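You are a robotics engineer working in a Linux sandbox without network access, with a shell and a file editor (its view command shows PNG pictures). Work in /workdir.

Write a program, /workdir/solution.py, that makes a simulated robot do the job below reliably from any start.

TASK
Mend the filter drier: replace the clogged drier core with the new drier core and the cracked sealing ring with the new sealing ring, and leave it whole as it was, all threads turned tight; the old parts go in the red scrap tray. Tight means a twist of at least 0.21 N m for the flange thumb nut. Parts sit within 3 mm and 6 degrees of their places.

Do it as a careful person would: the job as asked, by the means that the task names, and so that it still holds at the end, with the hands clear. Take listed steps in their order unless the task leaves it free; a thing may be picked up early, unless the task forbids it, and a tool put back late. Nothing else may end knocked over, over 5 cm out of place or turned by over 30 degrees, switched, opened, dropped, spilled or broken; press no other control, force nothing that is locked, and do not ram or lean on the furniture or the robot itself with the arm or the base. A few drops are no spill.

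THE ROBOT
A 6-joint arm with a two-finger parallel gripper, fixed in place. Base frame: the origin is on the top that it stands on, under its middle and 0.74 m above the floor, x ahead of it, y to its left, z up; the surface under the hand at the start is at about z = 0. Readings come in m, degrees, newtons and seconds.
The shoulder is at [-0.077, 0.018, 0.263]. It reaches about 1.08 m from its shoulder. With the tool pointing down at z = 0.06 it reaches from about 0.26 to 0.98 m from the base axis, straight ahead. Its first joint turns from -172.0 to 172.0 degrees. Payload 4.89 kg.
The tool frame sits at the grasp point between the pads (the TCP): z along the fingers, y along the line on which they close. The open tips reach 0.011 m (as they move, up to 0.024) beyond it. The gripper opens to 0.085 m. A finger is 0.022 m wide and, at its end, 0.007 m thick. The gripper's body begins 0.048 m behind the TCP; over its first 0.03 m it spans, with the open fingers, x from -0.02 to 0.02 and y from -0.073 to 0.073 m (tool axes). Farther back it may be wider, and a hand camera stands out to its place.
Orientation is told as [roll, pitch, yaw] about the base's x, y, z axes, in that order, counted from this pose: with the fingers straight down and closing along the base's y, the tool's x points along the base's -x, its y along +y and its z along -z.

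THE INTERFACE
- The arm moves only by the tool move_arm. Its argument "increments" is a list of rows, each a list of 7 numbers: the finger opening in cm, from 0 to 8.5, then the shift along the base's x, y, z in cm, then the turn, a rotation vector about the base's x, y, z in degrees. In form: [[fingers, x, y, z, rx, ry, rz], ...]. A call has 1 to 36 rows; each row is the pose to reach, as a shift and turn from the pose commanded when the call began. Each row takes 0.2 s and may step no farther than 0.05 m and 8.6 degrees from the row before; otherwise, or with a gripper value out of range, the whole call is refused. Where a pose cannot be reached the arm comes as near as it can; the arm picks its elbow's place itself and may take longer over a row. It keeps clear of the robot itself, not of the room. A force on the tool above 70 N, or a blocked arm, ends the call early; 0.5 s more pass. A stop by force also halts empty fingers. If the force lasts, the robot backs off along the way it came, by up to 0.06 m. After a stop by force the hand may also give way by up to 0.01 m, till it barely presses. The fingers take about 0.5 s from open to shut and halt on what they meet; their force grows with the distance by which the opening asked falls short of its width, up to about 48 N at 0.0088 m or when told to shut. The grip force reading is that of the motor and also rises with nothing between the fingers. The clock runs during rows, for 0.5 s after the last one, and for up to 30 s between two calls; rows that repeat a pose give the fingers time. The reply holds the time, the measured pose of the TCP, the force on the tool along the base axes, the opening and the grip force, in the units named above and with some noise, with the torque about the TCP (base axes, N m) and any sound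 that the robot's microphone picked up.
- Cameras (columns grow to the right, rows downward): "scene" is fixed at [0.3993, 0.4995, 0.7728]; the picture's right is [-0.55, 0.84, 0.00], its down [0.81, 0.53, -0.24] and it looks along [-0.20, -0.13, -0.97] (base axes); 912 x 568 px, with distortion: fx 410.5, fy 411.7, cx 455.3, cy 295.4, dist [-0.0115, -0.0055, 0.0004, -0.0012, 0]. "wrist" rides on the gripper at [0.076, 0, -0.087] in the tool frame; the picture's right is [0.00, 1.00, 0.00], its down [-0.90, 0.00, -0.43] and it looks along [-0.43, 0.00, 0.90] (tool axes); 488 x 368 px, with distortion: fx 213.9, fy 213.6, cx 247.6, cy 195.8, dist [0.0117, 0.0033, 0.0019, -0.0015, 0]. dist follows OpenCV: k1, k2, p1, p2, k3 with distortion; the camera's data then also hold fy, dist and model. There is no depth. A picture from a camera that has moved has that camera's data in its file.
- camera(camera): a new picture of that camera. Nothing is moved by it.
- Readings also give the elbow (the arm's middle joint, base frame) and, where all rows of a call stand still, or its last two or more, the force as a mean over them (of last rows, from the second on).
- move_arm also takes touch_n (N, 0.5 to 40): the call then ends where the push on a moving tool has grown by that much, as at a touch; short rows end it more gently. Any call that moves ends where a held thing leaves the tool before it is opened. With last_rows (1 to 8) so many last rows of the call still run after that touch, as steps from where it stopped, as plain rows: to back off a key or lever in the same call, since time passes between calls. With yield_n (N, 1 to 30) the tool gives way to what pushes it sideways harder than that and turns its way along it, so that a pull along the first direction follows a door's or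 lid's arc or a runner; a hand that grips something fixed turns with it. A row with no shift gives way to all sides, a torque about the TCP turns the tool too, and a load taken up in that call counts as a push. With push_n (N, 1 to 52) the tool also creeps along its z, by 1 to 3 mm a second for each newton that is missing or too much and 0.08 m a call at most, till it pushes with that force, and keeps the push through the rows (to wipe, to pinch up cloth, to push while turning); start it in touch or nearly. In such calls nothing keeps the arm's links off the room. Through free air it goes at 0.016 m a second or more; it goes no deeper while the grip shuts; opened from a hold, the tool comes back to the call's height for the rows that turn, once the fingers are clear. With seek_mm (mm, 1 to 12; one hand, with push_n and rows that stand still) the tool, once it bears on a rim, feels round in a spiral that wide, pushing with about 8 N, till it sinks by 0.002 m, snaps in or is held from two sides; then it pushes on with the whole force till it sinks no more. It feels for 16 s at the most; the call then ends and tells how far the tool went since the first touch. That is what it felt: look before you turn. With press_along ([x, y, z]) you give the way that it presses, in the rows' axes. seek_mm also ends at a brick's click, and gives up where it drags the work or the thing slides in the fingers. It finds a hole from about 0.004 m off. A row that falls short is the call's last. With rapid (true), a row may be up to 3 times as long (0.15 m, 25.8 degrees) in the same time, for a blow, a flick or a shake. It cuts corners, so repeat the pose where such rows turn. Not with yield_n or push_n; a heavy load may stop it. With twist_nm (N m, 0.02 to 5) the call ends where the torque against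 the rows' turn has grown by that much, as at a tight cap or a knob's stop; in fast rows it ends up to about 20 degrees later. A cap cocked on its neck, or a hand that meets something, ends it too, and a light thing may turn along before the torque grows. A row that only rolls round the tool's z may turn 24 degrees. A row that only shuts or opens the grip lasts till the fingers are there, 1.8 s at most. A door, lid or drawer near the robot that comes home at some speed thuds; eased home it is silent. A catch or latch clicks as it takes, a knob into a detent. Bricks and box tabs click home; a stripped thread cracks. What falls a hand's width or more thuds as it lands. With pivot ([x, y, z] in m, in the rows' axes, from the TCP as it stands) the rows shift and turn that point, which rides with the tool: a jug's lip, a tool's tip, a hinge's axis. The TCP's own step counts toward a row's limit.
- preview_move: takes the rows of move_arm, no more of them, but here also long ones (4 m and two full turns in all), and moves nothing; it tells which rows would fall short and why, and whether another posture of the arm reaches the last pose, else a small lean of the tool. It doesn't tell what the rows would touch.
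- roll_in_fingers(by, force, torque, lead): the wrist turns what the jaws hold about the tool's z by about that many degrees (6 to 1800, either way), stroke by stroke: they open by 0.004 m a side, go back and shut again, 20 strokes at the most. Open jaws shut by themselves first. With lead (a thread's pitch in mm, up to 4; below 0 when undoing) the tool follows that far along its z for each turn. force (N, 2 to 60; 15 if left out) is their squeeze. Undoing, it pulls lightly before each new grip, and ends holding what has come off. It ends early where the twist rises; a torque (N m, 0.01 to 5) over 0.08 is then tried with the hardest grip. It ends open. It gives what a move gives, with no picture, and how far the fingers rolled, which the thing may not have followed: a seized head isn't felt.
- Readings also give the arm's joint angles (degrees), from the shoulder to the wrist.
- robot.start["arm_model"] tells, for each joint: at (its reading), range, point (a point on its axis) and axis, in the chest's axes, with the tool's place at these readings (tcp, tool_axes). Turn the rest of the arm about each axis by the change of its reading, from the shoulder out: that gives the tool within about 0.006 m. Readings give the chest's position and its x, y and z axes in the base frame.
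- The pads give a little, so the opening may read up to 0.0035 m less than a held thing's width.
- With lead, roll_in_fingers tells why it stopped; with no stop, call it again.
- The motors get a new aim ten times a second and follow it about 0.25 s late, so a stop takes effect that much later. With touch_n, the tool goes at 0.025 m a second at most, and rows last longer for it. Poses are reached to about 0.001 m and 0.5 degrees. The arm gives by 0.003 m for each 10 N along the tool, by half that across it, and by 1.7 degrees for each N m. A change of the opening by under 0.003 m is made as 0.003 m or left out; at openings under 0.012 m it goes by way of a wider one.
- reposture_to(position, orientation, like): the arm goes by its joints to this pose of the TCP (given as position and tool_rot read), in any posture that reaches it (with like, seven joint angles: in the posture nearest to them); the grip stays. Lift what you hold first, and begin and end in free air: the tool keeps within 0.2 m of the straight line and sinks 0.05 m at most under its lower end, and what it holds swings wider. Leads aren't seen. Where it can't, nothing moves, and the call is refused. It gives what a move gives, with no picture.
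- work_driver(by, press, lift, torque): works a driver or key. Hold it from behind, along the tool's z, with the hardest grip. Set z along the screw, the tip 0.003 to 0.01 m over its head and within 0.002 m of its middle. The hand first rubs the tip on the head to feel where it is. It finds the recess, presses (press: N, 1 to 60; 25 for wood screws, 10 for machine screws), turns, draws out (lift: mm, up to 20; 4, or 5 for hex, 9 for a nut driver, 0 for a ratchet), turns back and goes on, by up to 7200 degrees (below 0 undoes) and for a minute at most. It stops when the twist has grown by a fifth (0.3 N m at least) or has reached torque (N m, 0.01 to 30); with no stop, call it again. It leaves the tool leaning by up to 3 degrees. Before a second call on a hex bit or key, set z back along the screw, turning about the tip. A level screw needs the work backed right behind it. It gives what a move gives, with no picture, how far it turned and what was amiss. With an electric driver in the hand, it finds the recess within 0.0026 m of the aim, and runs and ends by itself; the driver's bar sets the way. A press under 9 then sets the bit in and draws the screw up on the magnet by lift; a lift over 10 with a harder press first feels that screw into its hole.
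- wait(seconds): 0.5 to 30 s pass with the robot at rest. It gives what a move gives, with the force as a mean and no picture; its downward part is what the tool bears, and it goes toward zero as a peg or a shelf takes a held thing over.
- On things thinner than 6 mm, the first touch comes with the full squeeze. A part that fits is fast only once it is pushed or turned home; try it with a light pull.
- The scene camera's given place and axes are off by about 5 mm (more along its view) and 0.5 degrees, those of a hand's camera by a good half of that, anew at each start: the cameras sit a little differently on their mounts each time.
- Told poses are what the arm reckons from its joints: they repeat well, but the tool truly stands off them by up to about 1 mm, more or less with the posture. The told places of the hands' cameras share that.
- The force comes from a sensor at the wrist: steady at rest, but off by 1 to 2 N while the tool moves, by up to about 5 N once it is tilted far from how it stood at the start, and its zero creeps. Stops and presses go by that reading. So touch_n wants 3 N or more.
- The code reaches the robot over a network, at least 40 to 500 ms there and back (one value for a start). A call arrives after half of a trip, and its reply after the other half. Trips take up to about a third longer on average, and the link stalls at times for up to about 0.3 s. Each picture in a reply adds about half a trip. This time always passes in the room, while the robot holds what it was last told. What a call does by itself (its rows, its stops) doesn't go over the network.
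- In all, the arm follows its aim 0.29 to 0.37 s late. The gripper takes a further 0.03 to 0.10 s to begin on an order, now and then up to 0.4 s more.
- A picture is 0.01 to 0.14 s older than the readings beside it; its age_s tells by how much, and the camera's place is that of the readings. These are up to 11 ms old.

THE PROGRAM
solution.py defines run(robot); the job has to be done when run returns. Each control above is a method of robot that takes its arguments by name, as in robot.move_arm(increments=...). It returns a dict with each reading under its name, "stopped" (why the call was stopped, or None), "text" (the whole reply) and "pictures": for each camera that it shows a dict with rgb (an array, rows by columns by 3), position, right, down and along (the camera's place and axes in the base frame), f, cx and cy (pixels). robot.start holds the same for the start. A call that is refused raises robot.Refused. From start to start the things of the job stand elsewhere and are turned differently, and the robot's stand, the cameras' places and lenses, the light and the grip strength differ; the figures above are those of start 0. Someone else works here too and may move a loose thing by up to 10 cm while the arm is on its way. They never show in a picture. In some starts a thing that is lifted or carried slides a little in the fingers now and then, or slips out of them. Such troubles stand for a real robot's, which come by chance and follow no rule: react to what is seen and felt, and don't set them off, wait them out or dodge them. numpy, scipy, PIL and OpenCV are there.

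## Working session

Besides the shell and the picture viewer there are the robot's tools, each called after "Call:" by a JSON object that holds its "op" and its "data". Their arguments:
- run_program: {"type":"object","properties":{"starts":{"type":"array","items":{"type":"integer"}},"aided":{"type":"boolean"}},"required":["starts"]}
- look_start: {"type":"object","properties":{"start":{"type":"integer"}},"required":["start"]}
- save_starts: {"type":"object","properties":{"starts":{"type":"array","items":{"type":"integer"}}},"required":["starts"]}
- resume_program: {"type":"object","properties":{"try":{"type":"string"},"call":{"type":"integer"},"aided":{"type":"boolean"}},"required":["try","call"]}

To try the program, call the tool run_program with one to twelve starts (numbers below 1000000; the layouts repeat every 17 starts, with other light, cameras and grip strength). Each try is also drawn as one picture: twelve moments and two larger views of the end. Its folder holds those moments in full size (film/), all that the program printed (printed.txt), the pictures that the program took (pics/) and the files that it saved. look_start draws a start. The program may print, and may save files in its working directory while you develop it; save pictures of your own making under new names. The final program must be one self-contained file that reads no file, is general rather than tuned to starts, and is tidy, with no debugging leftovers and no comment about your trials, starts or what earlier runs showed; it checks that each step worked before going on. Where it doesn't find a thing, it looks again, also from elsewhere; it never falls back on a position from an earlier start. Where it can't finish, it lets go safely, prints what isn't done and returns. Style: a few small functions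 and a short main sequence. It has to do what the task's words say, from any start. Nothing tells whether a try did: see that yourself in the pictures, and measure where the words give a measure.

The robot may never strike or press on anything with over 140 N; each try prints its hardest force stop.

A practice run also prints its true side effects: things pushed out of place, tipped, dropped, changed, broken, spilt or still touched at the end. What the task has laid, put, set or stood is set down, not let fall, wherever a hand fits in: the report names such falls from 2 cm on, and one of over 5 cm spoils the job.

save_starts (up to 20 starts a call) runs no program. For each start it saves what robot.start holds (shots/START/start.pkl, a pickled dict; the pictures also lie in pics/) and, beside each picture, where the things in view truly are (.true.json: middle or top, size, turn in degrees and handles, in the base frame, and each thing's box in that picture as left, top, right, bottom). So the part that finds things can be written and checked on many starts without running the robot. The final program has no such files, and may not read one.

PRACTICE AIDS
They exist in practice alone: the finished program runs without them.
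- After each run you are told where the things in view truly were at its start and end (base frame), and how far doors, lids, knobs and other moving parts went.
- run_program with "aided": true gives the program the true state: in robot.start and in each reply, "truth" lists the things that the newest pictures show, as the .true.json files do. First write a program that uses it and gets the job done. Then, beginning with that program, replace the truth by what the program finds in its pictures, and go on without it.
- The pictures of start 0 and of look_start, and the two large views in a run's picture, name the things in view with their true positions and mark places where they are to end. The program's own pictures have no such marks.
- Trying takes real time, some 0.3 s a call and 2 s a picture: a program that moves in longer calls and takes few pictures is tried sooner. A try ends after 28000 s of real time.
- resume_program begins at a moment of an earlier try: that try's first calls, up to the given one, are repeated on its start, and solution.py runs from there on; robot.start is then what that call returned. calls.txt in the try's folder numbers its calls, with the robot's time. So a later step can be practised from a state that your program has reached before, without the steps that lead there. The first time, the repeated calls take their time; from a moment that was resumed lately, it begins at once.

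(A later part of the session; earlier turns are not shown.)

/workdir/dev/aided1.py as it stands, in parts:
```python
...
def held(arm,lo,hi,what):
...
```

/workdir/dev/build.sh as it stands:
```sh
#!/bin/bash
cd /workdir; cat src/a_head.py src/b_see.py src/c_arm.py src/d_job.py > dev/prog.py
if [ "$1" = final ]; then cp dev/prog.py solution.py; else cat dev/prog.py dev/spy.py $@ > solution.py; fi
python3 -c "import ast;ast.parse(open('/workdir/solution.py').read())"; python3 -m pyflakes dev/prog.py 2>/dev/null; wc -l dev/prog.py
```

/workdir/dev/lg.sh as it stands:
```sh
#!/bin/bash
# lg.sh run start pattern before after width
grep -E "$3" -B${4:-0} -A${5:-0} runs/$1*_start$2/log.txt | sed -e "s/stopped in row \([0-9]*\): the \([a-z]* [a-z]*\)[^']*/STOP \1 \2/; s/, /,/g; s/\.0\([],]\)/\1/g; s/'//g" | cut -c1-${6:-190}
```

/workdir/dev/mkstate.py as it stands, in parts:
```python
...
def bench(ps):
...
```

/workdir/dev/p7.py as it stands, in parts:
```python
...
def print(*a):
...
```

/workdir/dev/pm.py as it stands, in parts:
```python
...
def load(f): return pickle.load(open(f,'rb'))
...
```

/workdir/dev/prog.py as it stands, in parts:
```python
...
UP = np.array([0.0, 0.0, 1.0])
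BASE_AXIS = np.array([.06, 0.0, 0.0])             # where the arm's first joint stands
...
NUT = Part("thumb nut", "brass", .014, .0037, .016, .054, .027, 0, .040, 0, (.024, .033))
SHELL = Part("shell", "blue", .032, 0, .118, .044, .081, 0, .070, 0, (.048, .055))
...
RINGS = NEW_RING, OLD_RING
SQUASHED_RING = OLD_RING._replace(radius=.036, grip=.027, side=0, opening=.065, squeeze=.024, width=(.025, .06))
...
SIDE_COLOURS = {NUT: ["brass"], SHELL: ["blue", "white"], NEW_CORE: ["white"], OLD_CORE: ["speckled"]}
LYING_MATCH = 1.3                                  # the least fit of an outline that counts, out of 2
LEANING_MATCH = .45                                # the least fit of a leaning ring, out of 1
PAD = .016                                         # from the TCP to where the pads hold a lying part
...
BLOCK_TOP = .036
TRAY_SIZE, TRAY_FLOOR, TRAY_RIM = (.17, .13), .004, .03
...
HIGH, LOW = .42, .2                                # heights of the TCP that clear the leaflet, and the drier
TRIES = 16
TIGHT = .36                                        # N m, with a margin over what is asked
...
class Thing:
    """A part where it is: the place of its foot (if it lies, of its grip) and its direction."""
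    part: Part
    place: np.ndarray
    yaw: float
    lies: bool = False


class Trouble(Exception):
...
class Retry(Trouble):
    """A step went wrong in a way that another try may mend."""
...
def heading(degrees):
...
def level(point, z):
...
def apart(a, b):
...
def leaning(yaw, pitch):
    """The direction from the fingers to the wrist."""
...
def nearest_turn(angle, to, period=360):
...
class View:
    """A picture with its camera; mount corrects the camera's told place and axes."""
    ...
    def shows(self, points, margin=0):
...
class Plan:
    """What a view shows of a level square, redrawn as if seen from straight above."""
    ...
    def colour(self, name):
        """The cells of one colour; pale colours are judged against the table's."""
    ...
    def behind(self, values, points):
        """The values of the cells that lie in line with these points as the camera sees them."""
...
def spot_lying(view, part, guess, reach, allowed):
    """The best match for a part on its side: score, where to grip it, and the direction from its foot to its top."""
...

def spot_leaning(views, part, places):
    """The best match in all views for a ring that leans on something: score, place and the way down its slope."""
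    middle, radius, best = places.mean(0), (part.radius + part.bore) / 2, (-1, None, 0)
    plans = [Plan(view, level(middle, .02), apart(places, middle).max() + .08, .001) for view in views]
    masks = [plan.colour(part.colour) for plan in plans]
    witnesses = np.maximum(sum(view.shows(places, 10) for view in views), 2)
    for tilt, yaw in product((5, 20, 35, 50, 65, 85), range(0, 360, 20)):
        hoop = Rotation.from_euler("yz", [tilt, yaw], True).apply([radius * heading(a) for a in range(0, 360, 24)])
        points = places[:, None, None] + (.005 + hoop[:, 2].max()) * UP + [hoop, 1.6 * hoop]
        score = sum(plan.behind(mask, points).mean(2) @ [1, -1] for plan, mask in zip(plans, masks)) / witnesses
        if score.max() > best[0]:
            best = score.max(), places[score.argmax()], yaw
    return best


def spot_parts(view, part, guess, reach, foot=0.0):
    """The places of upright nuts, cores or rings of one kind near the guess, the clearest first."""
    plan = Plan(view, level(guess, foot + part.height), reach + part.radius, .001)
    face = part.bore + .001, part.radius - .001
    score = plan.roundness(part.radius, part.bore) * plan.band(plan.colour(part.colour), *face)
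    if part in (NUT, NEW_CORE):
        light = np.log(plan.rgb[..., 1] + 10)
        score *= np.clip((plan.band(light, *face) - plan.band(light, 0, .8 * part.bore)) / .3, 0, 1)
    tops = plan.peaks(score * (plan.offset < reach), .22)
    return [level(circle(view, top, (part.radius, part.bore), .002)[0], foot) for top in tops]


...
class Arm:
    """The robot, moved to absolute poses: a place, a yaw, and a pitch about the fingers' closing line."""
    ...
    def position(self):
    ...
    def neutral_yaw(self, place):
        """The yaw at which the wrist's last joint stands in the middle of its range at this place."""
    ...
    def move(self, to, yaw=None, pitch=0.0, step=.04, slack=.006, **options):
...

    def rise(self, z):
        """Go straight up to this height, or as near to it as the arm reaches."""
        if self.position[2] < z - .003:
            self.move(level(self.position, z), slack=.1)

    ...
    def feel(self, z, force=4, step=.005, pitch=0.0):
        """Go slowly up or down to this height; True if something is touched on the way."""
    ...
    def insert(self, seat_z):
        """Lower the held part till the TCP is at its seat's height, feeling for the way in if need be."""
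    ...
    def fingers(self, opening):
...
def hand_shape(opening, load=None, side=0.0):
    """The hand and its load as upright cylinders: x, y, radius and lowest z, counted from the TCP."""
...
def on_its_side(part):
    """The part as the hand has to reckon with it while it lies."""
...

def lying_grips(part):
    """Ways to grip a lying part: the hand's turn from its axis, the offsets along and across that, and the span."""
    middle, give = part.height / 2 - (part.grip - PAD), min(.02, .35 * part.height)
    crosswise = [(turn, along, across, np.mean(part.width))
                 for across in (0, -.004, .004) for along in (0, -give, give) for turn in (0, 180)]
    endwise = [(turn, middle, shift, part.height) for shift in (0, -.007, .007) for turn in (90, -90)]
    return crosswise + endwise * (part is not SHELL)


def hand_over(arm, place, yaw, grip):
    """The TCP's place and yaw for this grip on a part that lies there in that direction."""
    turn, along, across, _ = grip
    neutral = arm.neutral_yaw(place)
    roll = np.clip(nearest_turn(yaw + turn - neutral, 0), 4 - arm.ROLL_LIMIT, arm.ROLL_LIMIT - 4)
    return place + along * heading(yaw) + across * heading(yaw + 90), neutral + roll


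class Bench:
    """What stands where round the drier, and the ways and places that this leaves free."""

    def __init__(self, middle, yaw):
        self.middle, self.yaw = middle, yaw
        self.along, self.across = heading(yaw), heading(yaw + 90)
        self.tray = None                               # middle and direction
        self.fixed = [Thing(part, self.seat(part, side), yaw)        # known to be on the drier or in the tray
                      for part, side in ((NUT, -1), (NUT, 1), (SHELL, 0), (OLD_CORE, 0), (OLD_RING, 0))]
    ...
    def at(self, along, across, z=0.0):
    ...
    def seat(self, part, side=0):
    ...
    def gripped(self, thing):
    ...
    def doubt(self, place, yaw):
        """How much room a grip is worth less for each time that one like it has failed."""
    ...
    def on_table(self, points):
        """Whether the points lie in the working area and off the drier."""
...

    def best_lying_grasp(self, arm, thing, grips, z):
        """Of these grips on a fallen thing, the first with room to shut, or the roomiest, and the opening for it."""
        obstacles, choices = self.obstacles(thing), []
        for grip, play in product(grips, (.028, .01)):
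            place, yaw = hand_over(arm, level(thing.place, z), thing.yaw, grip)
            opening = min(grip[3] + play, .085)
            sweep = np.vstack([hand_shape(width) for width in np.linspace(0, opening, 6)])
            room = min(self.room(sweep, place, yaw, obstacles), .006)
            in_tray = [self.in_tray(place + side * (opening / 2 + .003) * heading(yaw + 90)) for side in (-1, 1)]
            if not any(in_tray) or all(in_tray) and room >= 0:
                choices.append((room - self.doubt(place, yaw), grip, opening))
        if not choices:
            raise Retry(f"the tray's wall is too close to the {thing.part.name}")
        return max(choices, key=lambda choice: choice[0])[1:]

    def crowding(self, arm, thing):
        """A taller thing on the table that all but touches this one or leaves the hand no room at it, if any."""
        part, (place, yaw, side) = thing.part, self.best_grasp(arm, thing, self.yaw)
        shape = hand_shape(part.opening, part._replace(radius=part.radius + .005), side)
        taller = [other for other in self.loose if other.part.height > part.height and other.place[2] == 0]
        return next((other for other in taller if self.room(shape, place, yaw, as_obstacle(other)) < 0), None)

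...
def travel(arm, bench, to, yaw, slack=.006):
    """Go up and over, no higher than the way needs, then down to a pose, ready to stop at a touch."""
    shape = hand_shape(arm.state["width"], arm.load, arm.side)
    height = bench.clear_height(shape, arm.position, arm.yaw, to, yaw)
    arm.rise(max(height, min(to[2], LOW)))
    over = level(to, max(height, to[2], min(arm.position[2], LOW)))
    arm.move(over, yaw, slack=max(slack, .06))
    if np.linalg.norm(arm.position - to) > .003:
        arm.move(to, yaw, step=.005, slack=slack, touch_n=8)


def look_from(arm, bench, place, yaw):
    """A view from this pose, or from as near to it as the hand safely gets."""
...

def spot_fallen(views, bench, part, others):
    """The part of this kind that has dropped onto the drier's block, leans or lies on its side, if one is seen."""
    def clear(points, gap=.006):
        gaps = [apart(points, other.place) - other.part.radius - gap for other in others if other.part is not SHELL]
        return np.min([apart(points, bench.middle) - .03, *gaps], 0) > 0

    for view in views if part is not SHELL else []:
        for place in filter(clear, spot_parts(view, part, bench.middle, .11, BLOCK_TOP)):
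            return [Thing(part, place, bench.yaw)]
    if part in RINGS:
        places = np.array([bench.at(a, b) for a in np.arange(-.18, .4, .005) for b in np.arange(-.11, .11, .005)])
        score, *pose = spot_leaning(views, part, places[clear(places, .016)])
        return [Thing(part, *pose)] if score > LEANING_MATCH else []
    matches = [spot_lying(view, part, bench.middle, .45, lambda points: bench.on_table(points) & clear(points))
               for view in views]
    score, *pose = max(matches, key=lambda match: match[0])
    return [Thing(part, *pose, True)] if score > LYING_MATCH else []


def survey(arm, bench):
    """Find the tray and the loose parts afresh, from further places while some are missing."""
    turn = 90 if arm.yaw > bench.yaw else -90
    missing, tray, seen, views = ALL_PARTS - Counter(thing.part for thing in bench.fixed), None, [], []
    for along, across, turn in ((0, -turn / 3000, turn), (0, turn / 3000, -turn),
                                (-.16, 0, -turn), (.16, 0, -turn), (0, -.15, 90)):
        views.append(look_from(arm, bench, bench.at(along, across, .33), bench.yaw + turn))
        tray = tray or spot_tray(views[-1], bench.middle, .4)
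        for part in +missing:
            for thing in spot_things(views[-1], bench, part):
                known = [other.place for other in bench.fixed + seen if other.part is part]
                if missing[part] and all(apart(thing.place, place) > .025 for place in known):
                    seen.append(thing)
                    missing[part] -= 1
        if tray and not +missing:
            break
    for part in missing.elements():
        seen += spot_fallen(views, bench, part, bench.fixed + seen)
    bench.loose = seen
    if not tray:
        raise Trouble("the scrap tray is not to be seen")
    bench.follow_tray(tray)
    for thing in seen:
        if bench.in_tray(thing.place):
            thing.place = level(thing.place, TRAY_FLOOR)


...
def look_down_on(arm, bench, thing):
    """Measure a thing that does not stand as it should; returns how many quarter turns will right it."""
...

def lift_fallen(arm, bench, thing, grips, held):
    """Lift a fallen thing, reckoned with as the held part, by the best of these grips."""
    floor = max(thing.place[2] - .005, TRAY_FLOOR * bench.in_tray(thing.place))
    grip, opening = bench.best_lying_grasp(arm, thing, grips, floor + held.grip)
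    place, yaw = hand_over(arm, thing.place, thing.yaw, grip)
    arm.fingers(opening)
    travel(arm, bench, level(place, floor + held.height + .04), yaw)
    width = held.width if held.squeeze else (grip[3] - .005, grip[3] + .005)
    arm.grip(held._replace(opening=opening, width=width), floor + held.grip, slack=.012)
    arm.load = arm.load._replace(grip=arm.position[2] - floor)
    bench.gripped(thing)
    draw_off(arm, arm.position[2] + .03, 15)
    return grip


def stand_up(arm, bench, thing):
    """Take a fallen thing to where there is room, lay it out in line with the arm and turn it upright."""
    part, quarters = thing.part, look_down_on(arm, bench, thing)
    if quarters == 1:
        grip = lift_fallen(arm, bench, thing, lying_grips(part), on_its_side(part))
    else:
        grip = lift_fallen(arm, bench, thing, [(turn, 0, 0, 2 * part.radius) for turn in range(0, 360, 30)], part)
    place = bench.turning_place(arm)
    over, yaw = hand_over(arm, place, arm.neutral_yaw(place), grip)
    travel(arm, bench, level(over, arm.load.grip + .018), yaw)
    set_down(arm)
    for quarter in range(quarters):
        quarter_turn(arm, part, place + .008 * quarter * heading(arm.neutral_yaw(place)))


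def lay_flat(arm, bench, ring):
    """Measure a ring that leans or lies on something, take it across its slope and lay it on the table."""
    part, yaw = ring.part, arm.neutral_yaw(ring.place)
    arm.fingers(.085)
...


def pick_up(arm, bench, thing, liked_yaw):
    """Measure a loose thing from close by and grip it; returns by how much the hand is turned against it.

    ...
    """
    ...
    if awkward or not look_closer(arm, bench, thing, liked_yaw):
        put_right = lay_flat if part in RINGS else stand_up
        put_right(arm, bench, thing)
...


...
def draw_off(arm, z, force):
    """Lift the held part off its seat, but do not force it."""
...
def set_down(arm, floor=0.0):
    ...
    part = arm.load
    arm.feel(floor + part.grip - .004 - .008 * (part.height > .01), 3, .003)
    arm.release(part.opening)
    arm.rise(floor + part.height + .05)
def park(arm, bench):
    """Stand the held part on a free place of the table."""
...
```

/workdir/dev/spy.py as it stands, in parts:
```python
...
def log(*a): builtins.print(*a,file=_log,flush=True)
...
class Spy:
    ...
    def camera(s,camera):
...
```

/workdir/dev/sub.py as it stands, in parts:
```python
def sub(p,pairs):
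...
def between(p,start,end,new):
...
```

```bash
cd /workdir; dev/lg.sh 065 2005 '>>> Trying' 3 0 420 | head -4; echo; python3 dev/lf.py 066 2003 'grip/|draw_off|>>>' | cut -c1-130; echo; python3 dev/lf.py 067 2011 'grip/|draw_off|stand_up/tr|rise/move.* f[1-9]|set_down/f|>>>' | cut -c1-130; echo;  python3 dev/lf.py 068 2005 'grip/|draw_off|set_down/f|>>>' | cut -c1-130
```

```text
16 SHOT fit_shell/take/pick_up/stand_up/look_down_on
17 fit_shell/take/pick_up/stand_up/lift_fallen/fingers t980 [-25.5,-641.1,246.7] -108 F [0,0,0] Tz -0.03 w80.0 f0  
18 fit_shell/take/pick_up/stand_up/lift_fallen/travel/move t981 [-25.2,-640.3,246.8] -108 F [0,0,0] Tz -0.04 w80.0 f0  [out of reach,approached as far as the arm can: row 1 (row 1: the arm would meet the robot]
>>> Trying again: the hand did not get to [-0.013 -0.567  0.2  ].

19 lift_fal/grip/feel 40,-104,95 y160 F[0,0,0] w61.6 f0 STOP
>>> lying shell was not gripped.
41 lift_fal/grip/feel 36,-107,94 y160 F[0,0,0] w61.6 f0 STOP
>>> lying shell was not gripped.
63 lift_fal/grip/feel 40,-104,95 y160 F[0,1,0] w61.6 f0 STOP
>>> lying shell was not gripped.
>>> Stopped: no try to fit the shell worked.
>>> Not done: take the near nut off, take the far nut off, take the sh

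19 lift_fal/grip/feel -154,-346,48 y-110 F[0,0,0] w79.9 f0 shell(-152,-345,29 t86) 
20 lift_fal/grip/fingers -154,-346,49 y-110 F[0,-1,2] w51.3 f40 shell(-153,-345,29 t86) 
21 lift_fal/draw_off/feel -154,-345,78 y-110 F[0,0,-6] w45.2 f39 shell(-153,-344,45 t90) 
>>> lying shell slipped.
24 park/set_down/feel -151,-220,65 y-110 F[0,0,-5] w45.2 f38 shell(-150,-217,33 t90) STOP
48 lift_fal/grip/feel -149,-218,48 y-110 F[0,0,1] w79.6 f0 shell(-148,-218,29 t86) 
49 lift_fal/grip/fingers -150,-218,50 y-110 F[0,-1,3] w51.3 f40 shell(-149,-218,30 t86) 
50 lift_fal/draw_off/feel -149,-218,78 y-110 F[0,0,-5] w45.2 f38 shell(-150,-219,46 t90) 
>>> lying shell slipped.
53 park/set_down/feel -150,-220,65 y-140 F[0,0,-2] w45.2 f38 shell(-151,-221,32 t90) STOP
86 lift_fal/grip/feel -151,-221,48 y-140 F[0,0,0] w79.6 f0 shell(-150,-221,29 t86) 
87 lift_fal/grip/fingers -151,-220,48 y-140 F[0,0,1] w51.7 f40 shell(-150,-220,28 t86) 
88 lift_fal/draw_off/feel -151,-220,78 y-140 F[0,0,-5] w51.7 f40 shell(-150,-221,58 t86) 
89 stand_up/travel/move -200,-270,78 y-58 F[-1,0,-5] w51.7 f40 shell(-200,-270,58 t85) 
90 stand_up/travel/move -200,-270,67 y-57 F[0,0,-5] w51.7 f40 shell(-199,-270,47 t85) 
91 stand_up/set_down/feel -200,-270,48 y-57 F[0,0,-3] w51.7 f40 shell(-200,-270,30 t86) STOP
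97 quarter_/grip/feel -194,-281,42 y-58 F[-2,-1,-1] w80.2 f0 shell(-196,-284,24 t86) 
98 quarter_/grip/fingers -194,-281,42 y-58 F[-2,-1,-1] w52.4 f40 shell(-193,-282,24 t86) 
>>> shell had to be put right.
>>> Stopped: no try to fit the shell worked.
>>> Not done: take the near nut off, take the far nut off, take the sh

24 lift_fal/grip/feel 60,-10,55 y0 F[-1,0,0] w85.0 f0 ring(58,-9,40 t0) 
25 lift_fal/grip/fingers 60,-10,56 y0 F[-1,0,2] w55.4 f36 ring(58,-10,40 t0) 
26 lift_fal/draw_off/feel 60,-10,85 y0 F[-1,0,0] w46.0 f37 ring(57,-10,66 t1) 
>>> cracked ring slipped.
55 lift_fal/grip/feel 64,13,55 y0 F[-1,0,0] w65.1 f0 ring(57,8,40 t0) 
56 lift_fal/grip/fingers 64,12,56 y0 F[-3,1,2] w55.4 f35 ring(57,12,40 t0) 
57 lift_fal/draw_off/feel 64,8,86 y0 F[-6,1,2] w29.6 f15 ring(57,8,66 t2) STOP
58 draw_off/release/fingers 64,8,86 y0 F[0,0,0] w65.1 f0 ring(57,2,40 t0) 
>>> cracked ring does not come off.
86 lift_fal/grip/feel 58,3,55 y0 F[-1,0,0] w85.0 f0 ring(56,1,40 t0) 
87 lift_fal/grip/fingers 58,3,56 y0 F[-1,1,3] w55.4 f36 ring(56,3,40 t0) 
88 lift_fal/draw_off/feel 59,3,85 y0 F[-1,0,0] w47.2 f37 ring(57,3,66 t0) 
92 park/set_down/feel 30,119,28 y-40 F[-1,0,1] w28.5 f23 ring(30,120,4 t0) STOP
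>>> cracked ring had to be put right.
>>> Not done: take the near nut off, take the far nut off, take the sh
```

```bash
cd /workdir && dev/lg.sh 068 2005 '^2[6-9] ' 0 0 300; cat > dev/p8.py <<'E'
def run(robot):
    arm=Arm(robot)
    def pv(to,yaw,rx=0,ry=0):
        sh=100*(np.array(to)-arm.position)
        rv=(Rotation.from_euler('xyz',[rx,ry,yaw],True)*Rotation.from_euler('xyz',arm.state['tool_rot'],True).inv()).as_rotvec(degrees=True)
        return robot.preview_move(increments=[[6,*sh.tolist(),*rv.tolist()]])['text']
    arm.opening=.06
    arm.move(np.array([.08,-.57,.25]),-105)
    print(arm.state['joint angles'])
    print(pv([-.013,-.567,.2],-110)[:600])
    for r in (.4,.5,.6,.7,.8):
        row=[]
        for z in (.25,.15,.05):
            lim=None
            for a in np.arange(-90,-135,-1.5):
                p=level(BASE_AXIS+r*heading(a),z); t=pv(p,arm.neutral_yaw(p))
                if 'meet' in t or 'short' in t and 'no row' not in t.lower(): lim=(a,round(arm.neutral_yaw(p))); break
            row.append(lim)
        print(r,row)
    print(pv([.08,-.567,.2],-110)[:300])
    print(robot.start['pictures'].keys(), robot.camera(camera='scene')['pictures']['scene']['position'])
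E
dev/build.sh dev/p8.py
```

```text
26 scrap_ring/pick_up/lay_flat/lift_fallen/draw_off/feel t565 [270.1,-650.5,85] -90 F [-1,0,0] Tz -0.06 w46.0 f37 [(ring,[-3,0,-19],1)] 
27 scrap_ring/pick_up/lay_flat/park/travel/rise/move t566 [270.4,-649.8,119.9] -90 F [-1,0,0] Tz -0.05 w24.2 f0  [STOP 1 held thing]
--
28 let_go/release/fingers t568 [270.4,-649.8,119.9] -90 F [-1,0,0] Tz -0.04 w24.2 f0  
29 let_go/rise/move t569 [270.2,-649.7,200.5] -90 F [-1,0,0] Tz -0.06 w24.2 f0  
1243 dev/prog.py
```

Call:
{"op": "resume_program", "data": {"try": "064_start2005", "call": 17, "aided": true}}

```text
start 2005: the program ran to its end; ended at 67 s after 122 calls; force stops 0; side effects: none; picture: runs/069_start2005/film.png
truly, at the start (base frame, m): new drier core middle [0.333, -0.414, 0.038], turned -4.0 degrees; new sealing ring middle [0.412, -0.725, 0.004], turned 127.0 degrees; drier shell middle [0.28, -0.59, 0.103], turned -90.0 degrees; flange thumb nut middle [0.28, -0.534, 0.058], turned -90.0 degrees; flange thumb nut middle [0.28, -0.646, 0.058], turned -90.0 degrees; scrap top [0.28, -0.85, 0.004], turned -90.0 degrees; drier leaflet middle [0.644, -0.59, 0.243], turned -90.0 degrees
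truly, at the end (base frame, m): new drier core middle [0.333, -0.414, 0.038], turned -4.0 degrees; new sealing ring middle [0.412, -0.725, 0.004], turned 127.0 degrees; drier shell middle [0.28, -0.59, 0.103], turned -90.0 degrees; flange thumb nut middle [0.28, -0.534, 0.058], turned -90.0 degrees; flange thumb nut middle [0.28, -0.646, 0.058], turned -90.0 degrees; scrap top [0.28, -0.85, 0.004], turned -90.0 degrees; red scrap tray middle [0.28, -0.85, 0.015], turned -90.0 degrees
[-101.7, 14.6, 0.0, 103.0, 117.6, 89.8, 3.1]
would fall short: row 1 (row 1: the arm would meet the robot's body; short by 0.018 m and 1.0 degrees; no clear posture reaches the last pose from here; it does with the tool turned by [5.0, 14.0, 0.0] degrees about the base axes)
0.4 [(np.float64(-90.0), -109), (np.float64(-90.0), -109), (np.float64(-91.5), -110)]
0.5 [(np.float64(-100.5), -115), (np.float64(-99.0), -114), (np.float64(-94.5), -109)]
0.6 [(np.float64(-97.5), -110), (np.float64(-97.5), -110), (np.float64(-102.0), -114)]
0.7 [(np.float64(-102.0), -112), (np.float64(-103.5), -114), (np.float64(-108.0), -118)]
0.8 [(np.float64(-108.0), -117), (np.float64(-109.5), -119), (np.float64(-111.0), -120)]
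every row is in reach
dict_keys(['wrist']) [ 0.0522 -0.6505  0.6135]
```

```bash
cd /workdir && cat > /tmp/t.py <<'E'
import sys,glob,pickle,numpy as np
sys.path.insert(0,'dev')
import prog as P
from PIL import Image
for run in sorted(glob.glob('runs/061_*'))[:12:2]:
    S=[pickle.load(open(f,'rb')) for f in sorted(glob.glob(run+'/state*.pk'))]; b=P.Bench(S[0]['middle'],S[0]['yaw'])
    f=sorted(glob.glob(run+'/p*_measure_drier.pkl'))[-1]
    d=pickle.load(open(f,'rb')); v=P.View(d['pic'],S[0]['mount'])
    u=P.level(v.eye-b.middle,0); u/=np.linalg.norm(u)
    pl=P.Plan(v,b.at(0,0,.1),.12,.0005)
    pts=np.array([b.seat(P.SHELL)+.0255*u+z*P.UP for z in np.arange(0,.12,.002)])
    B,W=pl.behind(pl.colour('blue'),pts),pl.behind(pl.colour('white'),pts)
    print(run[-3:],''.join('.bw#'[x+2*y] for x,y in zip(B*1,W*1)))
ims=[]
for f in [sorted(glob.glob(f'runs/{r}/p*look_down_on.pkl'))[i] for r,i in (('066_start2003',0),('067_start2011',1),('065_start2005',1),('050_start522',1))]:
    d=pickle.load(open(f,'rb')); v=P.View(d['pic'],d['mount']); t=[a for a in d['truth'] if a['name']=='drier shell'][0]; print(t['centre'],t['tilt'])
    pl=P.Plan(v,np.array(t['centre']),.1,.0006); m=np.zeros_like(pl.rgb); m[pl.colour('blue')]=(0,0,255); m[pl.colour('white')]+=(255,255,0); m[pl.colour('table')]+=(60,60,0)
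    ims.append(np.vstack([pl.rgb,m]))
Image.fromarray(np.uint8(np.clip(np.hstack(ims),0,255))).save('/tmp/m.png')
E
python3 /tmp/t.py
```

```text
530 bbbbbbbbbbbbbbbbbbb..wwwwwwwwwwwwww.bbbbbbbbbbbbbbbbbbbbbbbb
532 bbbb...bbbbbbbbbbbb..wwwwwwwwwwwwww..bbbbbbbbbbbbbbbbbbbbbbb
534 bbbbbbbbbbbbbbbbbbb....wwwwwwwwwwww..bbbbbbbbbbbbbbbbbbbbbbb
536 bbbbbbbbbbbbbbbbbbb..wwwwwwwwwwwww...bbbbbbbbbbbbbbbbbbbbbbb
538 bbbbb.bbbbbbbbbbbbbb..wwwwwwwwwwwww.bbbbbbbbbbbbbbbbbbbbbbbb
540 bbbbbbbbbbbbbbbbbbbb.wwww.ww.wwwwww.bbbbbbbbbbbbbbbbbbbbbbbb
[0.226, 0.529, 0.054] 66
[0.514, 0.438, 0.029] 94
[-0.01, -0.567, 0.029] 94
[0.249, 0.591, 0.039] 119
```

View /tmp/m.png

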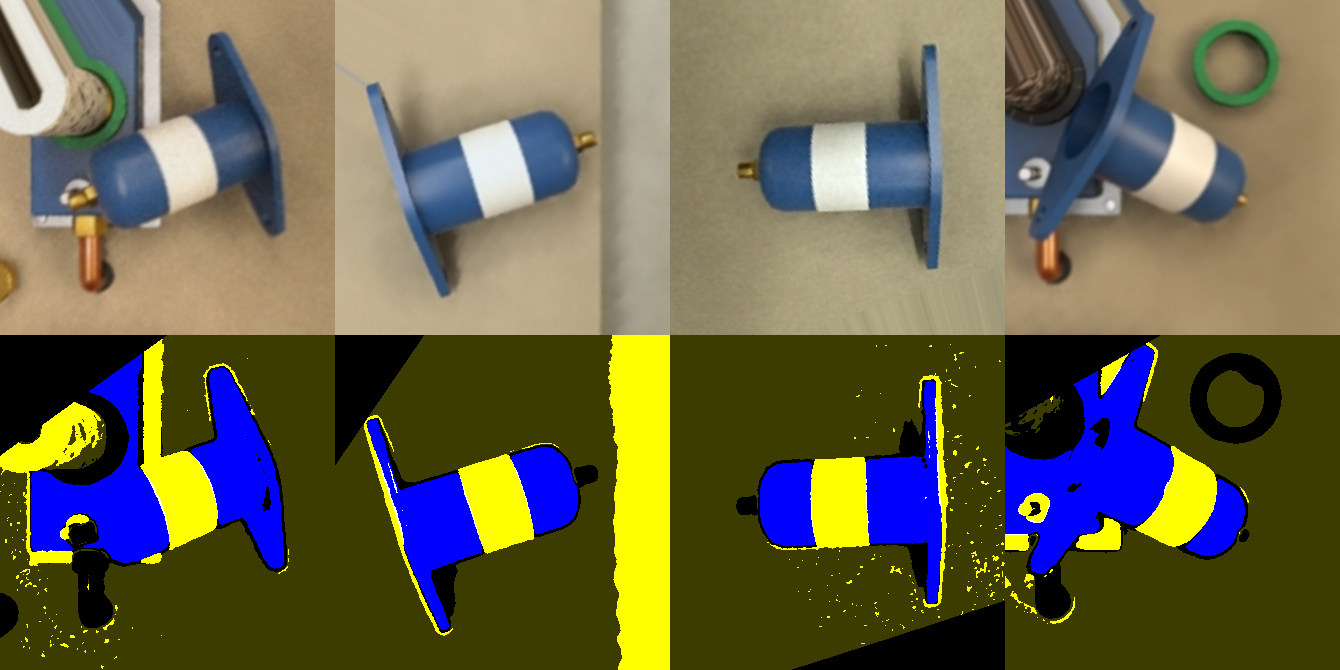

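```bash
cd /workdir && python3 - <<'E'
import glob,re
for f in sorted(glob.glob('runs/*/log.txt')):
    L=open(f).read().split('\n')
    for i,l in enumerate(L):
        if l.startswith('>>>') and ('slipped' in l or 'shifted' in l) and not any('!!!' in x for x in L[i-3:i]) and int(f[5:8])>=30:
            a=L[i-1].split()
            print(f[5:8],f[14:-8],l[22:45],'/'.join(a[1].split('/')[-3:]),re.findall(r' w\S+ f\S+',L[i-1]))
E
cat dev/p6.py
```

```text
032 205 thumb nut slipped. park/travel/move [' w0.0 f34']
033 206 thumb nut slipped. take_nut_off/move [' w0.0 f39']
033 208 cracked ring slipped. scrap_ring/move [' w23.5 f0']
033 214 shell slipped. travel/rise/move [' w0.0 f28']
035 219 shell slipped. fit_shell/travel/move [' w0.0 f35']
035 220 cracked ring slipped. scrap_ring/move [' w21.1 f0']
035 220 cracked ring slipped. scrap/set_down/feel [' w22.3 f0']
035 228 shell slipped. stand_up/quarter_turn/move [' w0.4 f8']
035 228 lying shell slipped. stand_up/draw_off/feel [' w0.0 f32']
035 232 new core slipped. travel/rise/move [' w0.0 f35']
035 232 thumb nut slipped. travel/rise/move [' w0.0 f36']
035 234 cracked ring slipped. scrap/travel/move [' w22.4 f0']
035 234 shell slipped. travel/rise/move [' w0.0 f32']
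035 234 thumb nut slipped. travel/rise/move [' w0.0 f34']
041 104 thumb nut slipped. travel/rise/move [' w0.0 f32']
041 104 thumb nut slipped. start_nut/travel/move [' w0.0 f32']
041 310 shell slipped. take_shell_off/move [' w0.0 f32']
045 500 thumb nut slipped. take_nut_off/feel [' w0.0 f38']
045 503 clogged core slipped. stand_up/quarter_turn/move [' w12.0 f4']
045 506 clogged core slipped. stand_up/quarter_turn/move [' w40.0 f36']
045 506 cracked ring slipped. scrap_ring/scrap/set_down [' w23.3 f0']
046 501 shell slipped. park/travel/move [' w0.0 f38']
046 506 clogged core slipped. travel/rise/move [' w3.0 f4']
046 506 lying clogged core slip stand_up/draw_off/feel [' w0.0 f29']
047 501 lying clogged core slip stand_up/draw_off/feel [' w0.0 f35']
047 508 cracked ring slipped. scrap/travel/move [' w23.8 f0']
048 500 thumb nut slipped. park/travel/move [' w0.0 f38']
048 500 new ring slipped. travel/rise/move [' w5.3 f0']
048 508 cracked ring slipped. travel/rise/move [' w5.1 f0']
048 508 new ring slipped. travel/rise/move [' w6.2 f0']
049 500 cracked ring slipped. scrap/travel/move [' w5.9 f0']
049 500 new ring slipped. travel/rise/move [' w5.6 f0']
049 502 new ring slipped. lift_fallen/draw_off/feel [' w23.5 f0']
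049 508 cracked ring slipped. toss/travel/move [' w23.8 f0']
049 508 cracked ring slipped. lift_fallen/draw_off/feel [' w25.0 f1']
049 508 new ring slipped. travel/rise/move [' w5.9 f0']
050 526 cracked ring slipped. scrap_ring/move [' w25.2 f0']
050 527 shell slipped. take_shell_off/move [' w0.0 f21']
050 529 cracked ring slipped. scrap/travel/move [' w23.6 f0']
055 524 new ring slipped. park/set_down/feel [' w22.8 f0']
059 521 cracked ring slipped. lift_fallen/draw_off/feel [' w24.0 f0']
061 532 cracked ring slipped. lift_fallen/draw_off/feel [' w24.0 f0']
061 532 cracked ring slipped. lift_fallen/draw_off/feel [' w24.3 f1']
061 532 cracked ring slipped. lift_fallen/draw_off/feel [' w23.5 f0']
061 532 cracked ring slipped. lift_fallen/draw_off/feel [' w24.3 f0']
061 533 cracked ring slipped. scrap_ring/move [' w23.3 f0']
061 537 new ring slipped. travel/rise/move [' w6.1 f0']
061 540 new ring slipped. travel/rise/move [' w5.2 f0']
067 2011 lying shell slipped. lift_fallen/draw_off/feel [' w45.2 f39']
067 2011 lying shell slipped. lift_fallen/draw_off/feel [' w45.2 f38']
068 2005 cracked ring slipped. travel/rise/move [' w24.2 f0']
STEPS[:]=STEPS[:5]; TRIES=8
_park=park
def park(arm,bench):
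    if arm.load.name=='shell' and not DR['done']['shell']:
        DR['done']['shell']=1; r=np.random.default_rng(int(abs(arm.mount[1])*1e7))
        s=max((1,-1),key=lambda s:min(apart(t.place,bench.at(0,s*.12)) for t in bench.loose))
        travel(arm,bench,bench.at(0,s*r.uniform(.09,.16),.13),bench.yaw)
        t=r.choice([0,40])*s*bench.along
        arm.send([[0,0,0,0,*(t*k/6)] for k in range(1,7)]); log('!!! dropping shell'); arm.release(.085)
        arm.send([[8.5,0,0,k*2,0,0,0] for k in range(1,5)]); arm.reach(arm.position)
        raise Slip('TEST drop shell')
    return _park(arm,bench)
DR={'rng':None,'done':Counter()}
_set_down=set_down
def set_down(arm,floor=0.0):
    if floor==TRAY_FLOOR and DR['done'][arm.load.name]<2:
        if DR['rng'] is None: DR['rng']=np.random.default_rng(int(abs(arm.mount[0])*1e7))
        r=DR['rng']; part=arm.load; DR['done'][part.name]+=1
        core='core' in part.name
        off=(r.uniform(-.08,.0) if core else r.uniform(-.008,.015))*heading(arm.yaw)+r.uniform(-.025,.025)*heading(arm.yaw+90)
        pitch=r.uniform(-35,35) if core else r.uniform(-5,5)
        arm.reach(arm.position+off+(0 if core else .03)*UP,arm.yaw+r.uniform(-30,30),pitch)
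        log('!!! dropping',part.name,np.round(off*1000),pitch)
        arm.release(part.opening); arm.reach(arm.position+.06*UP)
        raise Slip('TEST drop '+part.name)
    return _set_down(arm,floor)
```

```bash
cd /workdir && python3 - <<'E'
import sys; sys.path.insert(0,'dev')
from sub import *
sub('src/a_head.py',[("    lies: bool = False\n","    lies: bool = False\n    tilt: float = 0.0                              # how steeply a fallen thing slopes down in its direction\n"),
("TRIES = 16","TRIES = 24"),("the least fit of a leaning ring","the least fit of a leaning part")])
between('src/b_see.py',"def spot_leaning(","def spot_parts(",'''def lying_model(part):
    """Groups of points on and beside a lying part, counted from its grip, each with a colour and its weight."""
    def tube(heights, radius, angles=(0, 180)):
        return np.array([(z - part.grip + PAD, *radius * heading(a)[:2]) for z in heights for a in angles])

    if part in RINGS:
        hoop = np.array([heading(a) for a in range(0, 360, 24)]) * (part.radius + part.bore) / 2
        return [(hoop, part.colour, 1), (1.6 * hoop, part.colour, -1)]
    if part is SHELL:
        label, paint, back = (.043, .055, .067), (.02, .036, .074, .09), range(20, 161, 35)
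        flange = np.vstack([tube([.003], .042), tube([.003], .03, (0, 180, 270)), tube([.095], .021, [270])])
        return [(tube(label, .025, back), "white", .45), (tube(paint, .025, back), "blue", .35), (flange, "blue", .2),
                (tube(label, .033), "white", -.3), (tube(paint + (.105,), .034), "blue", -.3)]
    heights, colour = np.linspace(.004, part.height - .004, 5), SIDE_COLOURS[part][0]
    return [(tube(heights, .014, range(0, 360, 90)), colour, 1), (tube(heights, .027), colour, -.5),
            (tube((-.01, part.height + .01), .008), colour, -.5)]


def spot_leaning(views, part, places):
    """The best match in all views for a part that leans on something over one of these places: score and pose."""
    middle, model, best = places.mean(0), lying_model(part), (-1, None, 0, 0)
    plans = [Plan(view, level(middle, .02), apart(places, middle).max() + .08 + part.height, .001) for view in views]
    masks = [{colour: plan.colour(colour) for _, colour, _ in model} for plan in plans]
    witnesses = np.maximum(sum(view.shows(places, 10) for view in views), 2)
    for tilt, yaw in product(range(5, 90, 16) if part in RINGS else range(-71, 40, 15), range(0, 360, 15)):
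        pose = Rotation.from_euler("yz", [tilt, yaw], True)
        height = .004 - min(pose.apply(points)[:, 2].min() for points, _, weight in model if weight > 0)
        score = sum(weight * plan.behind(mask[colour], places[:, None] + height * UP + pose.apply(points)).mean(1)
                    for plan, mask in zip(plans, masks) for points, colour, weight in model) / witnesses
        if score.max() > best[0]:
            best = score.max(), places[score.argmax()] + max(height - part.radius, -.005) * UP, yaw, tilt
    return best


''')
between('src/c_arm.py',"def lying_grips(","class Bench:",'''def lying_grips(part):
    """Ways to grip a lying part: the hand's turn from its axis, the offsets along and across that, and the span."""
    middle, give = part.height / 2 - (part.grip - PAD), min(.02, .35 * part.height)
    offsets = [0, -give, give] + [-2 * give] * (part is SHELL)
    crosswise = [(turn, along, across, np.mean(part.width))
                 for across in (0, -.004, .004) for along in offsets for turn in (0, 180)]
    endwise = [(turn, middle, shift, part.height) for shift in (0, -.007, .007) for turn in (90, -90)]
    return crosswise + endwise * (part is not SHELL)


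def hand_over(arm, thing, grip):
    """The place under the TCP and the hand's yaw for this grip on a fallen thing."""
    turn, along, across, _ = grip
    neutral = arm.neutral_yaw(thing.place)
    roll = np.clip(nearest_turn(thing.yaw + turn - neutral, 0), 4 - arm.ROLL_LIMIT, arm.ROLL_LIMIT - 4)
    return thing.place + along * leaning(thing.yaw, 90 + thing.tilt) + across * heading(thing.yaw + 90), neutral + roll


''')
between('src/c_arm.py',"    def best_lying_grasp(","    def crowding(",'''    def best_lying_grasp(self, arm, thing, grips, height):
        """Of these grips on a fallen thing, the first with room to shut, or the roomiest, with its pose and opening."""
        obstacles, choices = self.obstacles(thing), []
        for grip, play in product(grips, (.028, .01)):
            place, yaw = hand_over(arm, thing, grip)
            place[2] = max(place[2], TRAY_FLOOR * self.in_tray(place)) + height
            opening = min(grip[3] + play, .085)
            sweep = np.vstack([hand_shape(width) for width in np.linspace(0, opening, 6)])
            room = min(self.room(sweep, place, yaw, obstacles), .006)
            in_tray = [self.in_tray(place + side * (opening / 2 + .003) * heading(yaw + 90)) for side in (-1, 1)]
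            if not any(in_tray) or all(in_tray) and room >= 0:
                choices.append((room - self.doubt(place, yaw), grip, place, yaw, opening))
        for _, grip, place, yaw, opening in sorted(choices, key=lambda choice: -choice[0]):
            if arm.can_reach(place, yaw):
                return grip, place, yaw, opening
        raise Retry(f"the hand cannot get at the {thing.part.name}")

''')
sub('src/c_arm.py',[("""    def rise(self, z):
""","""    def can_reach(self, to, yaw):
        \"\"\"Whether the arm could come down to this pose.\"\"\"
        rows = [[0, *100 * (place - self.position), 0, 0, yaw - self.yaw] for place in (level(to, LOW), to)]
        return "fall short" not in self.robot.preview_move(increments=np.array(rows, float).tolist())["text"]

    def rise(self, z):
"""),
("    arm.move(over, yaw, slack=max(slack, .06))\n","    arm.move(over, yaw, step=.02 if arm.load else .04, slack=max(slack, .06))\n")])
between('src/d_job.py',"def spot_fallen(","def survey(",'''def spot_fallen(views, bench, part, others):
    """The part of this kind that has dropped onto the drier's block, lies on its side or leans, if one is seen."""
    def clear(points, gap=.006):
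        gaps = [apart(points, other.place) - other.part.radius - gap for other in others if other.part is not SHELL]
        return np.min([apart(points, bench.middle) - .03, *gaps], 0) > 0

    for view in views if part is not SHELL else []:
        for place in filter(clear, spot_parts(view, part, bench.middle, .11, BLOCK_TOP)):
            return [Thing(part, place, bench.yaw)]
    if part not in RINGS:
        matches = [spot_lying(view, part, bench.middle, .45, lambda points: bench.on_table(points) & clear(points))
                   for view in views]
        score, place, yaw = max(matches, key=lambda match: match[0])
        if score > LYING_MATCH:
            return [Thing(part, place, yaw, lies=True)]
    if part is not NUT:
        step = .005 + .04 * part.height
        places = np.array([bench.at(a, b) for a in np.arange(-.18, .4, step) for b in np.arange(-.11, .11, step)])
        score, place, yaw, _ = spot_leaning(views, part, places[clear(places, .016)])
        if score > LEANING_MATCH:
            return [Thing(part, level(place, 0), yaw, lies=part not in RINGS)]
    return []


''')
between('src/d_job.py',"def lift_fallen(","def stand_up(",'''def lift_fallen(arm, bench, thing, grips, held):
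    """Lift a fallen thing, reckoned with as the held part, by the best of these grips."""
    grip, place, yaw, opening = bench.best_lying_grasp(arm, thing, grips, held.grip)
    arm.fingers(opening)
    travel(arm, bench, place + (held.height - held.grip + .04) * UP, yaw)
    least, most = held.width if held.squeeze else (grip[3] - .005, grip[3] + .005)
    arm.grip(held._replace(opening=opening, width=(least, most)), place[2], slack=.012)
    arm.load = arm.load._replace(grip=arm.position[2], width=(.7 * least, most))
    bench.gripped(thing)
    draw_off(arm, arm.position[2] + .03, 15)
    return grip


''')
between('src/d_job.py',"def lay_flat(","def pick_up(",'''def lay_flat(arm, bench, thing):
    """Measure a thing that leans or lies on something, take it across its slope and lay it on the table."""
    part, yaw = thing.part, arm.neutral_yaw(thing.place)
    arm.fingers(.085)
    views = [look_from(arm, bench, level(thing.place, .14 + part.height), yaw + turn) for turn in (-80, 0, 80)]
    shifts = np.linspace(-1, 1, 25) * (.028 + .3 * part.height)
    nearby = level(thing.place, 0) + list(product(shifts, shifts, np.linspace(0, BLOCK_TOP - .003, 4)))
    score, thing.place, thing.yaw, thing.tilt = spot_leaning(views, part, nearby)
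    if score < LEANING_MATCH:
        raise Retry(f"the {part.name} is not where it was")
    if part in RINGS:
        turns = (0, -20, 20, -40, 40, 90) if thing.place[2] < BLOCK_TOP / 3 else [bench.yaw - thing.yaw]
        grips = [(turn + back, along, 0, 2 * part.radius) for turn in turns for along in (0, .008) for back in (0, 180)]
        lift_fallen(arm, bench, thing, grips, SQUASHED_RING._replace(name=part.name, height=2 * part.radius))
    else:
        lift_fallen(arm, bench, thing, lying_grips(part), on_its_side(part))
    park(arm, bench)


''')
sub('src/d_job.py',[("hand_over(arm, place, arm.neutral_yaw(place), grip)","hand_over(arm, Thing(part, place, arm.neutral_yaw(place)), grip)"),
("put_right = lay_flat if part in RINGS else stand_up","put_right = lay_flat if part in RINGS or remedy == 2 and part is not NUT else stand_up"),
("    arm.feel(floor + part.grip - .004 - .008 * (part.height > .01), 3, .003)\n","    arm.feel(floor + .022, 3, .003)\n")])
E
dev/build.sh; cat > /tmp/t.py <<'E'
import sys,glob,pickle,numpy as np,time
sys.path.insert(0,'dev')
import prog as P
N={'drier shell':P.SHELL,'new drier core':P.NEW_CORE,'clogged drier core':P.OLD_CORE}
for run in ['066_start2003','050_start522','067_start2011','050_start525','061_start530','061_start531','061_start536','061_start537','061_start540']:
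    fs=sorted(glob.glob(f'runs/{run}/p*.pkl')); done=set()
    for i,f in enumerate(fs):
        if 'look_down_on' not in f or 'look_down_on' not in fs[i-1]: continue
        d=pickle.load(open(f,'rb')); v=P.View(d['pic'],d['mount'])
        t=[a for a in d['truth'] if a['name'] in N and 20<a['tilt']<160 and P.apart(a['centre'],v.eye)<.07 and a['name'] not in done]
        if not t: continue
        t=t[0]; done.add(t['name']); part=N[t['name']]
        vs=[v]+[P.View(e['pic'],e['mount']) for e in [pickle.load(open(g,'rb')) for g in [g for g in fs[:i] if 'survey' in g][-2:]]]
        sh=np.linspace(-1,1,25)*(.028+.3*part.height); t0=time.time()
        s,p,y,tl=P.spot_leaning(vs,part,P.level(t['centre'],0)+[.013,-.011,0]+list(P.product(sh,sh,np.linspace(0,.033,4))))
        c=p+part.radius*P.UP+(part.height/2-part.grip+P.PAD)*P.leaning(y,90+tl)
        print(run,part.name,'true z',t['centre'][2],'tilt',t['tilt'],'| %.2f'%s,'err',np.round((c-t['centre'])*1000),'yaw',y,'tilt',90+tl,'%.0fs'%(time.time()-t0),flush=True)
E
python3 /tmp/t.py
```

```text
1277 dev/prog.py
066_start2003 shell true z 0.054 tilt 66 | 0.75 err [ 3. -2.  1.] yaw 165 tilt 79 2s
050_start522 shell true z 0.039 tilt 119 | 0.53 err [-2. -3.  3.] yaw 30 tilt 124 2s
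067_start2011 shell true z 0.029 tilt 94 | 0.68 err [-3.  1.  1.] yaw 345 tilt 94 2s
050_start525 clogged core true z 0.019 tilt 90 | 0.92 err [-1.  3.  1.] yaw 315 tilt 94 1s
061_start530 clogged core true z 0.023 tilt 90 | 1.00 err [-1. -1.  1.] yaw 315 tilt 79 1s
061_start531 clogged core true z 0.023 tilt 90 | 0.98 err [ 2. -0. -3.] yaw 135 tilt 94 1s
061_start537 new core true z 0.019 tilt 90 | 0.92 err [2. 2. 5.] yaw 345 tilt 79 1s
061_start537 shell true z 0.029 tilt 94 | 0.93 err [ 3. -0.  1.] yaw 180 tilt 94 2s
061_start540 clogged core true z 0.023 tilt 90 | 1.00 err [-4. -0.  1.] yaw 270 tilt 79 1s
061_start540 new core true z 0.019 tilt 90 | 0.89 err [-3. -1. 12.] yaw 120 tilt 94 1s
061_start540 shell true z 0.029 tilt 94 | 0.51 err [-3.  2.  1.] yaw 150 tilt 94 2s
```

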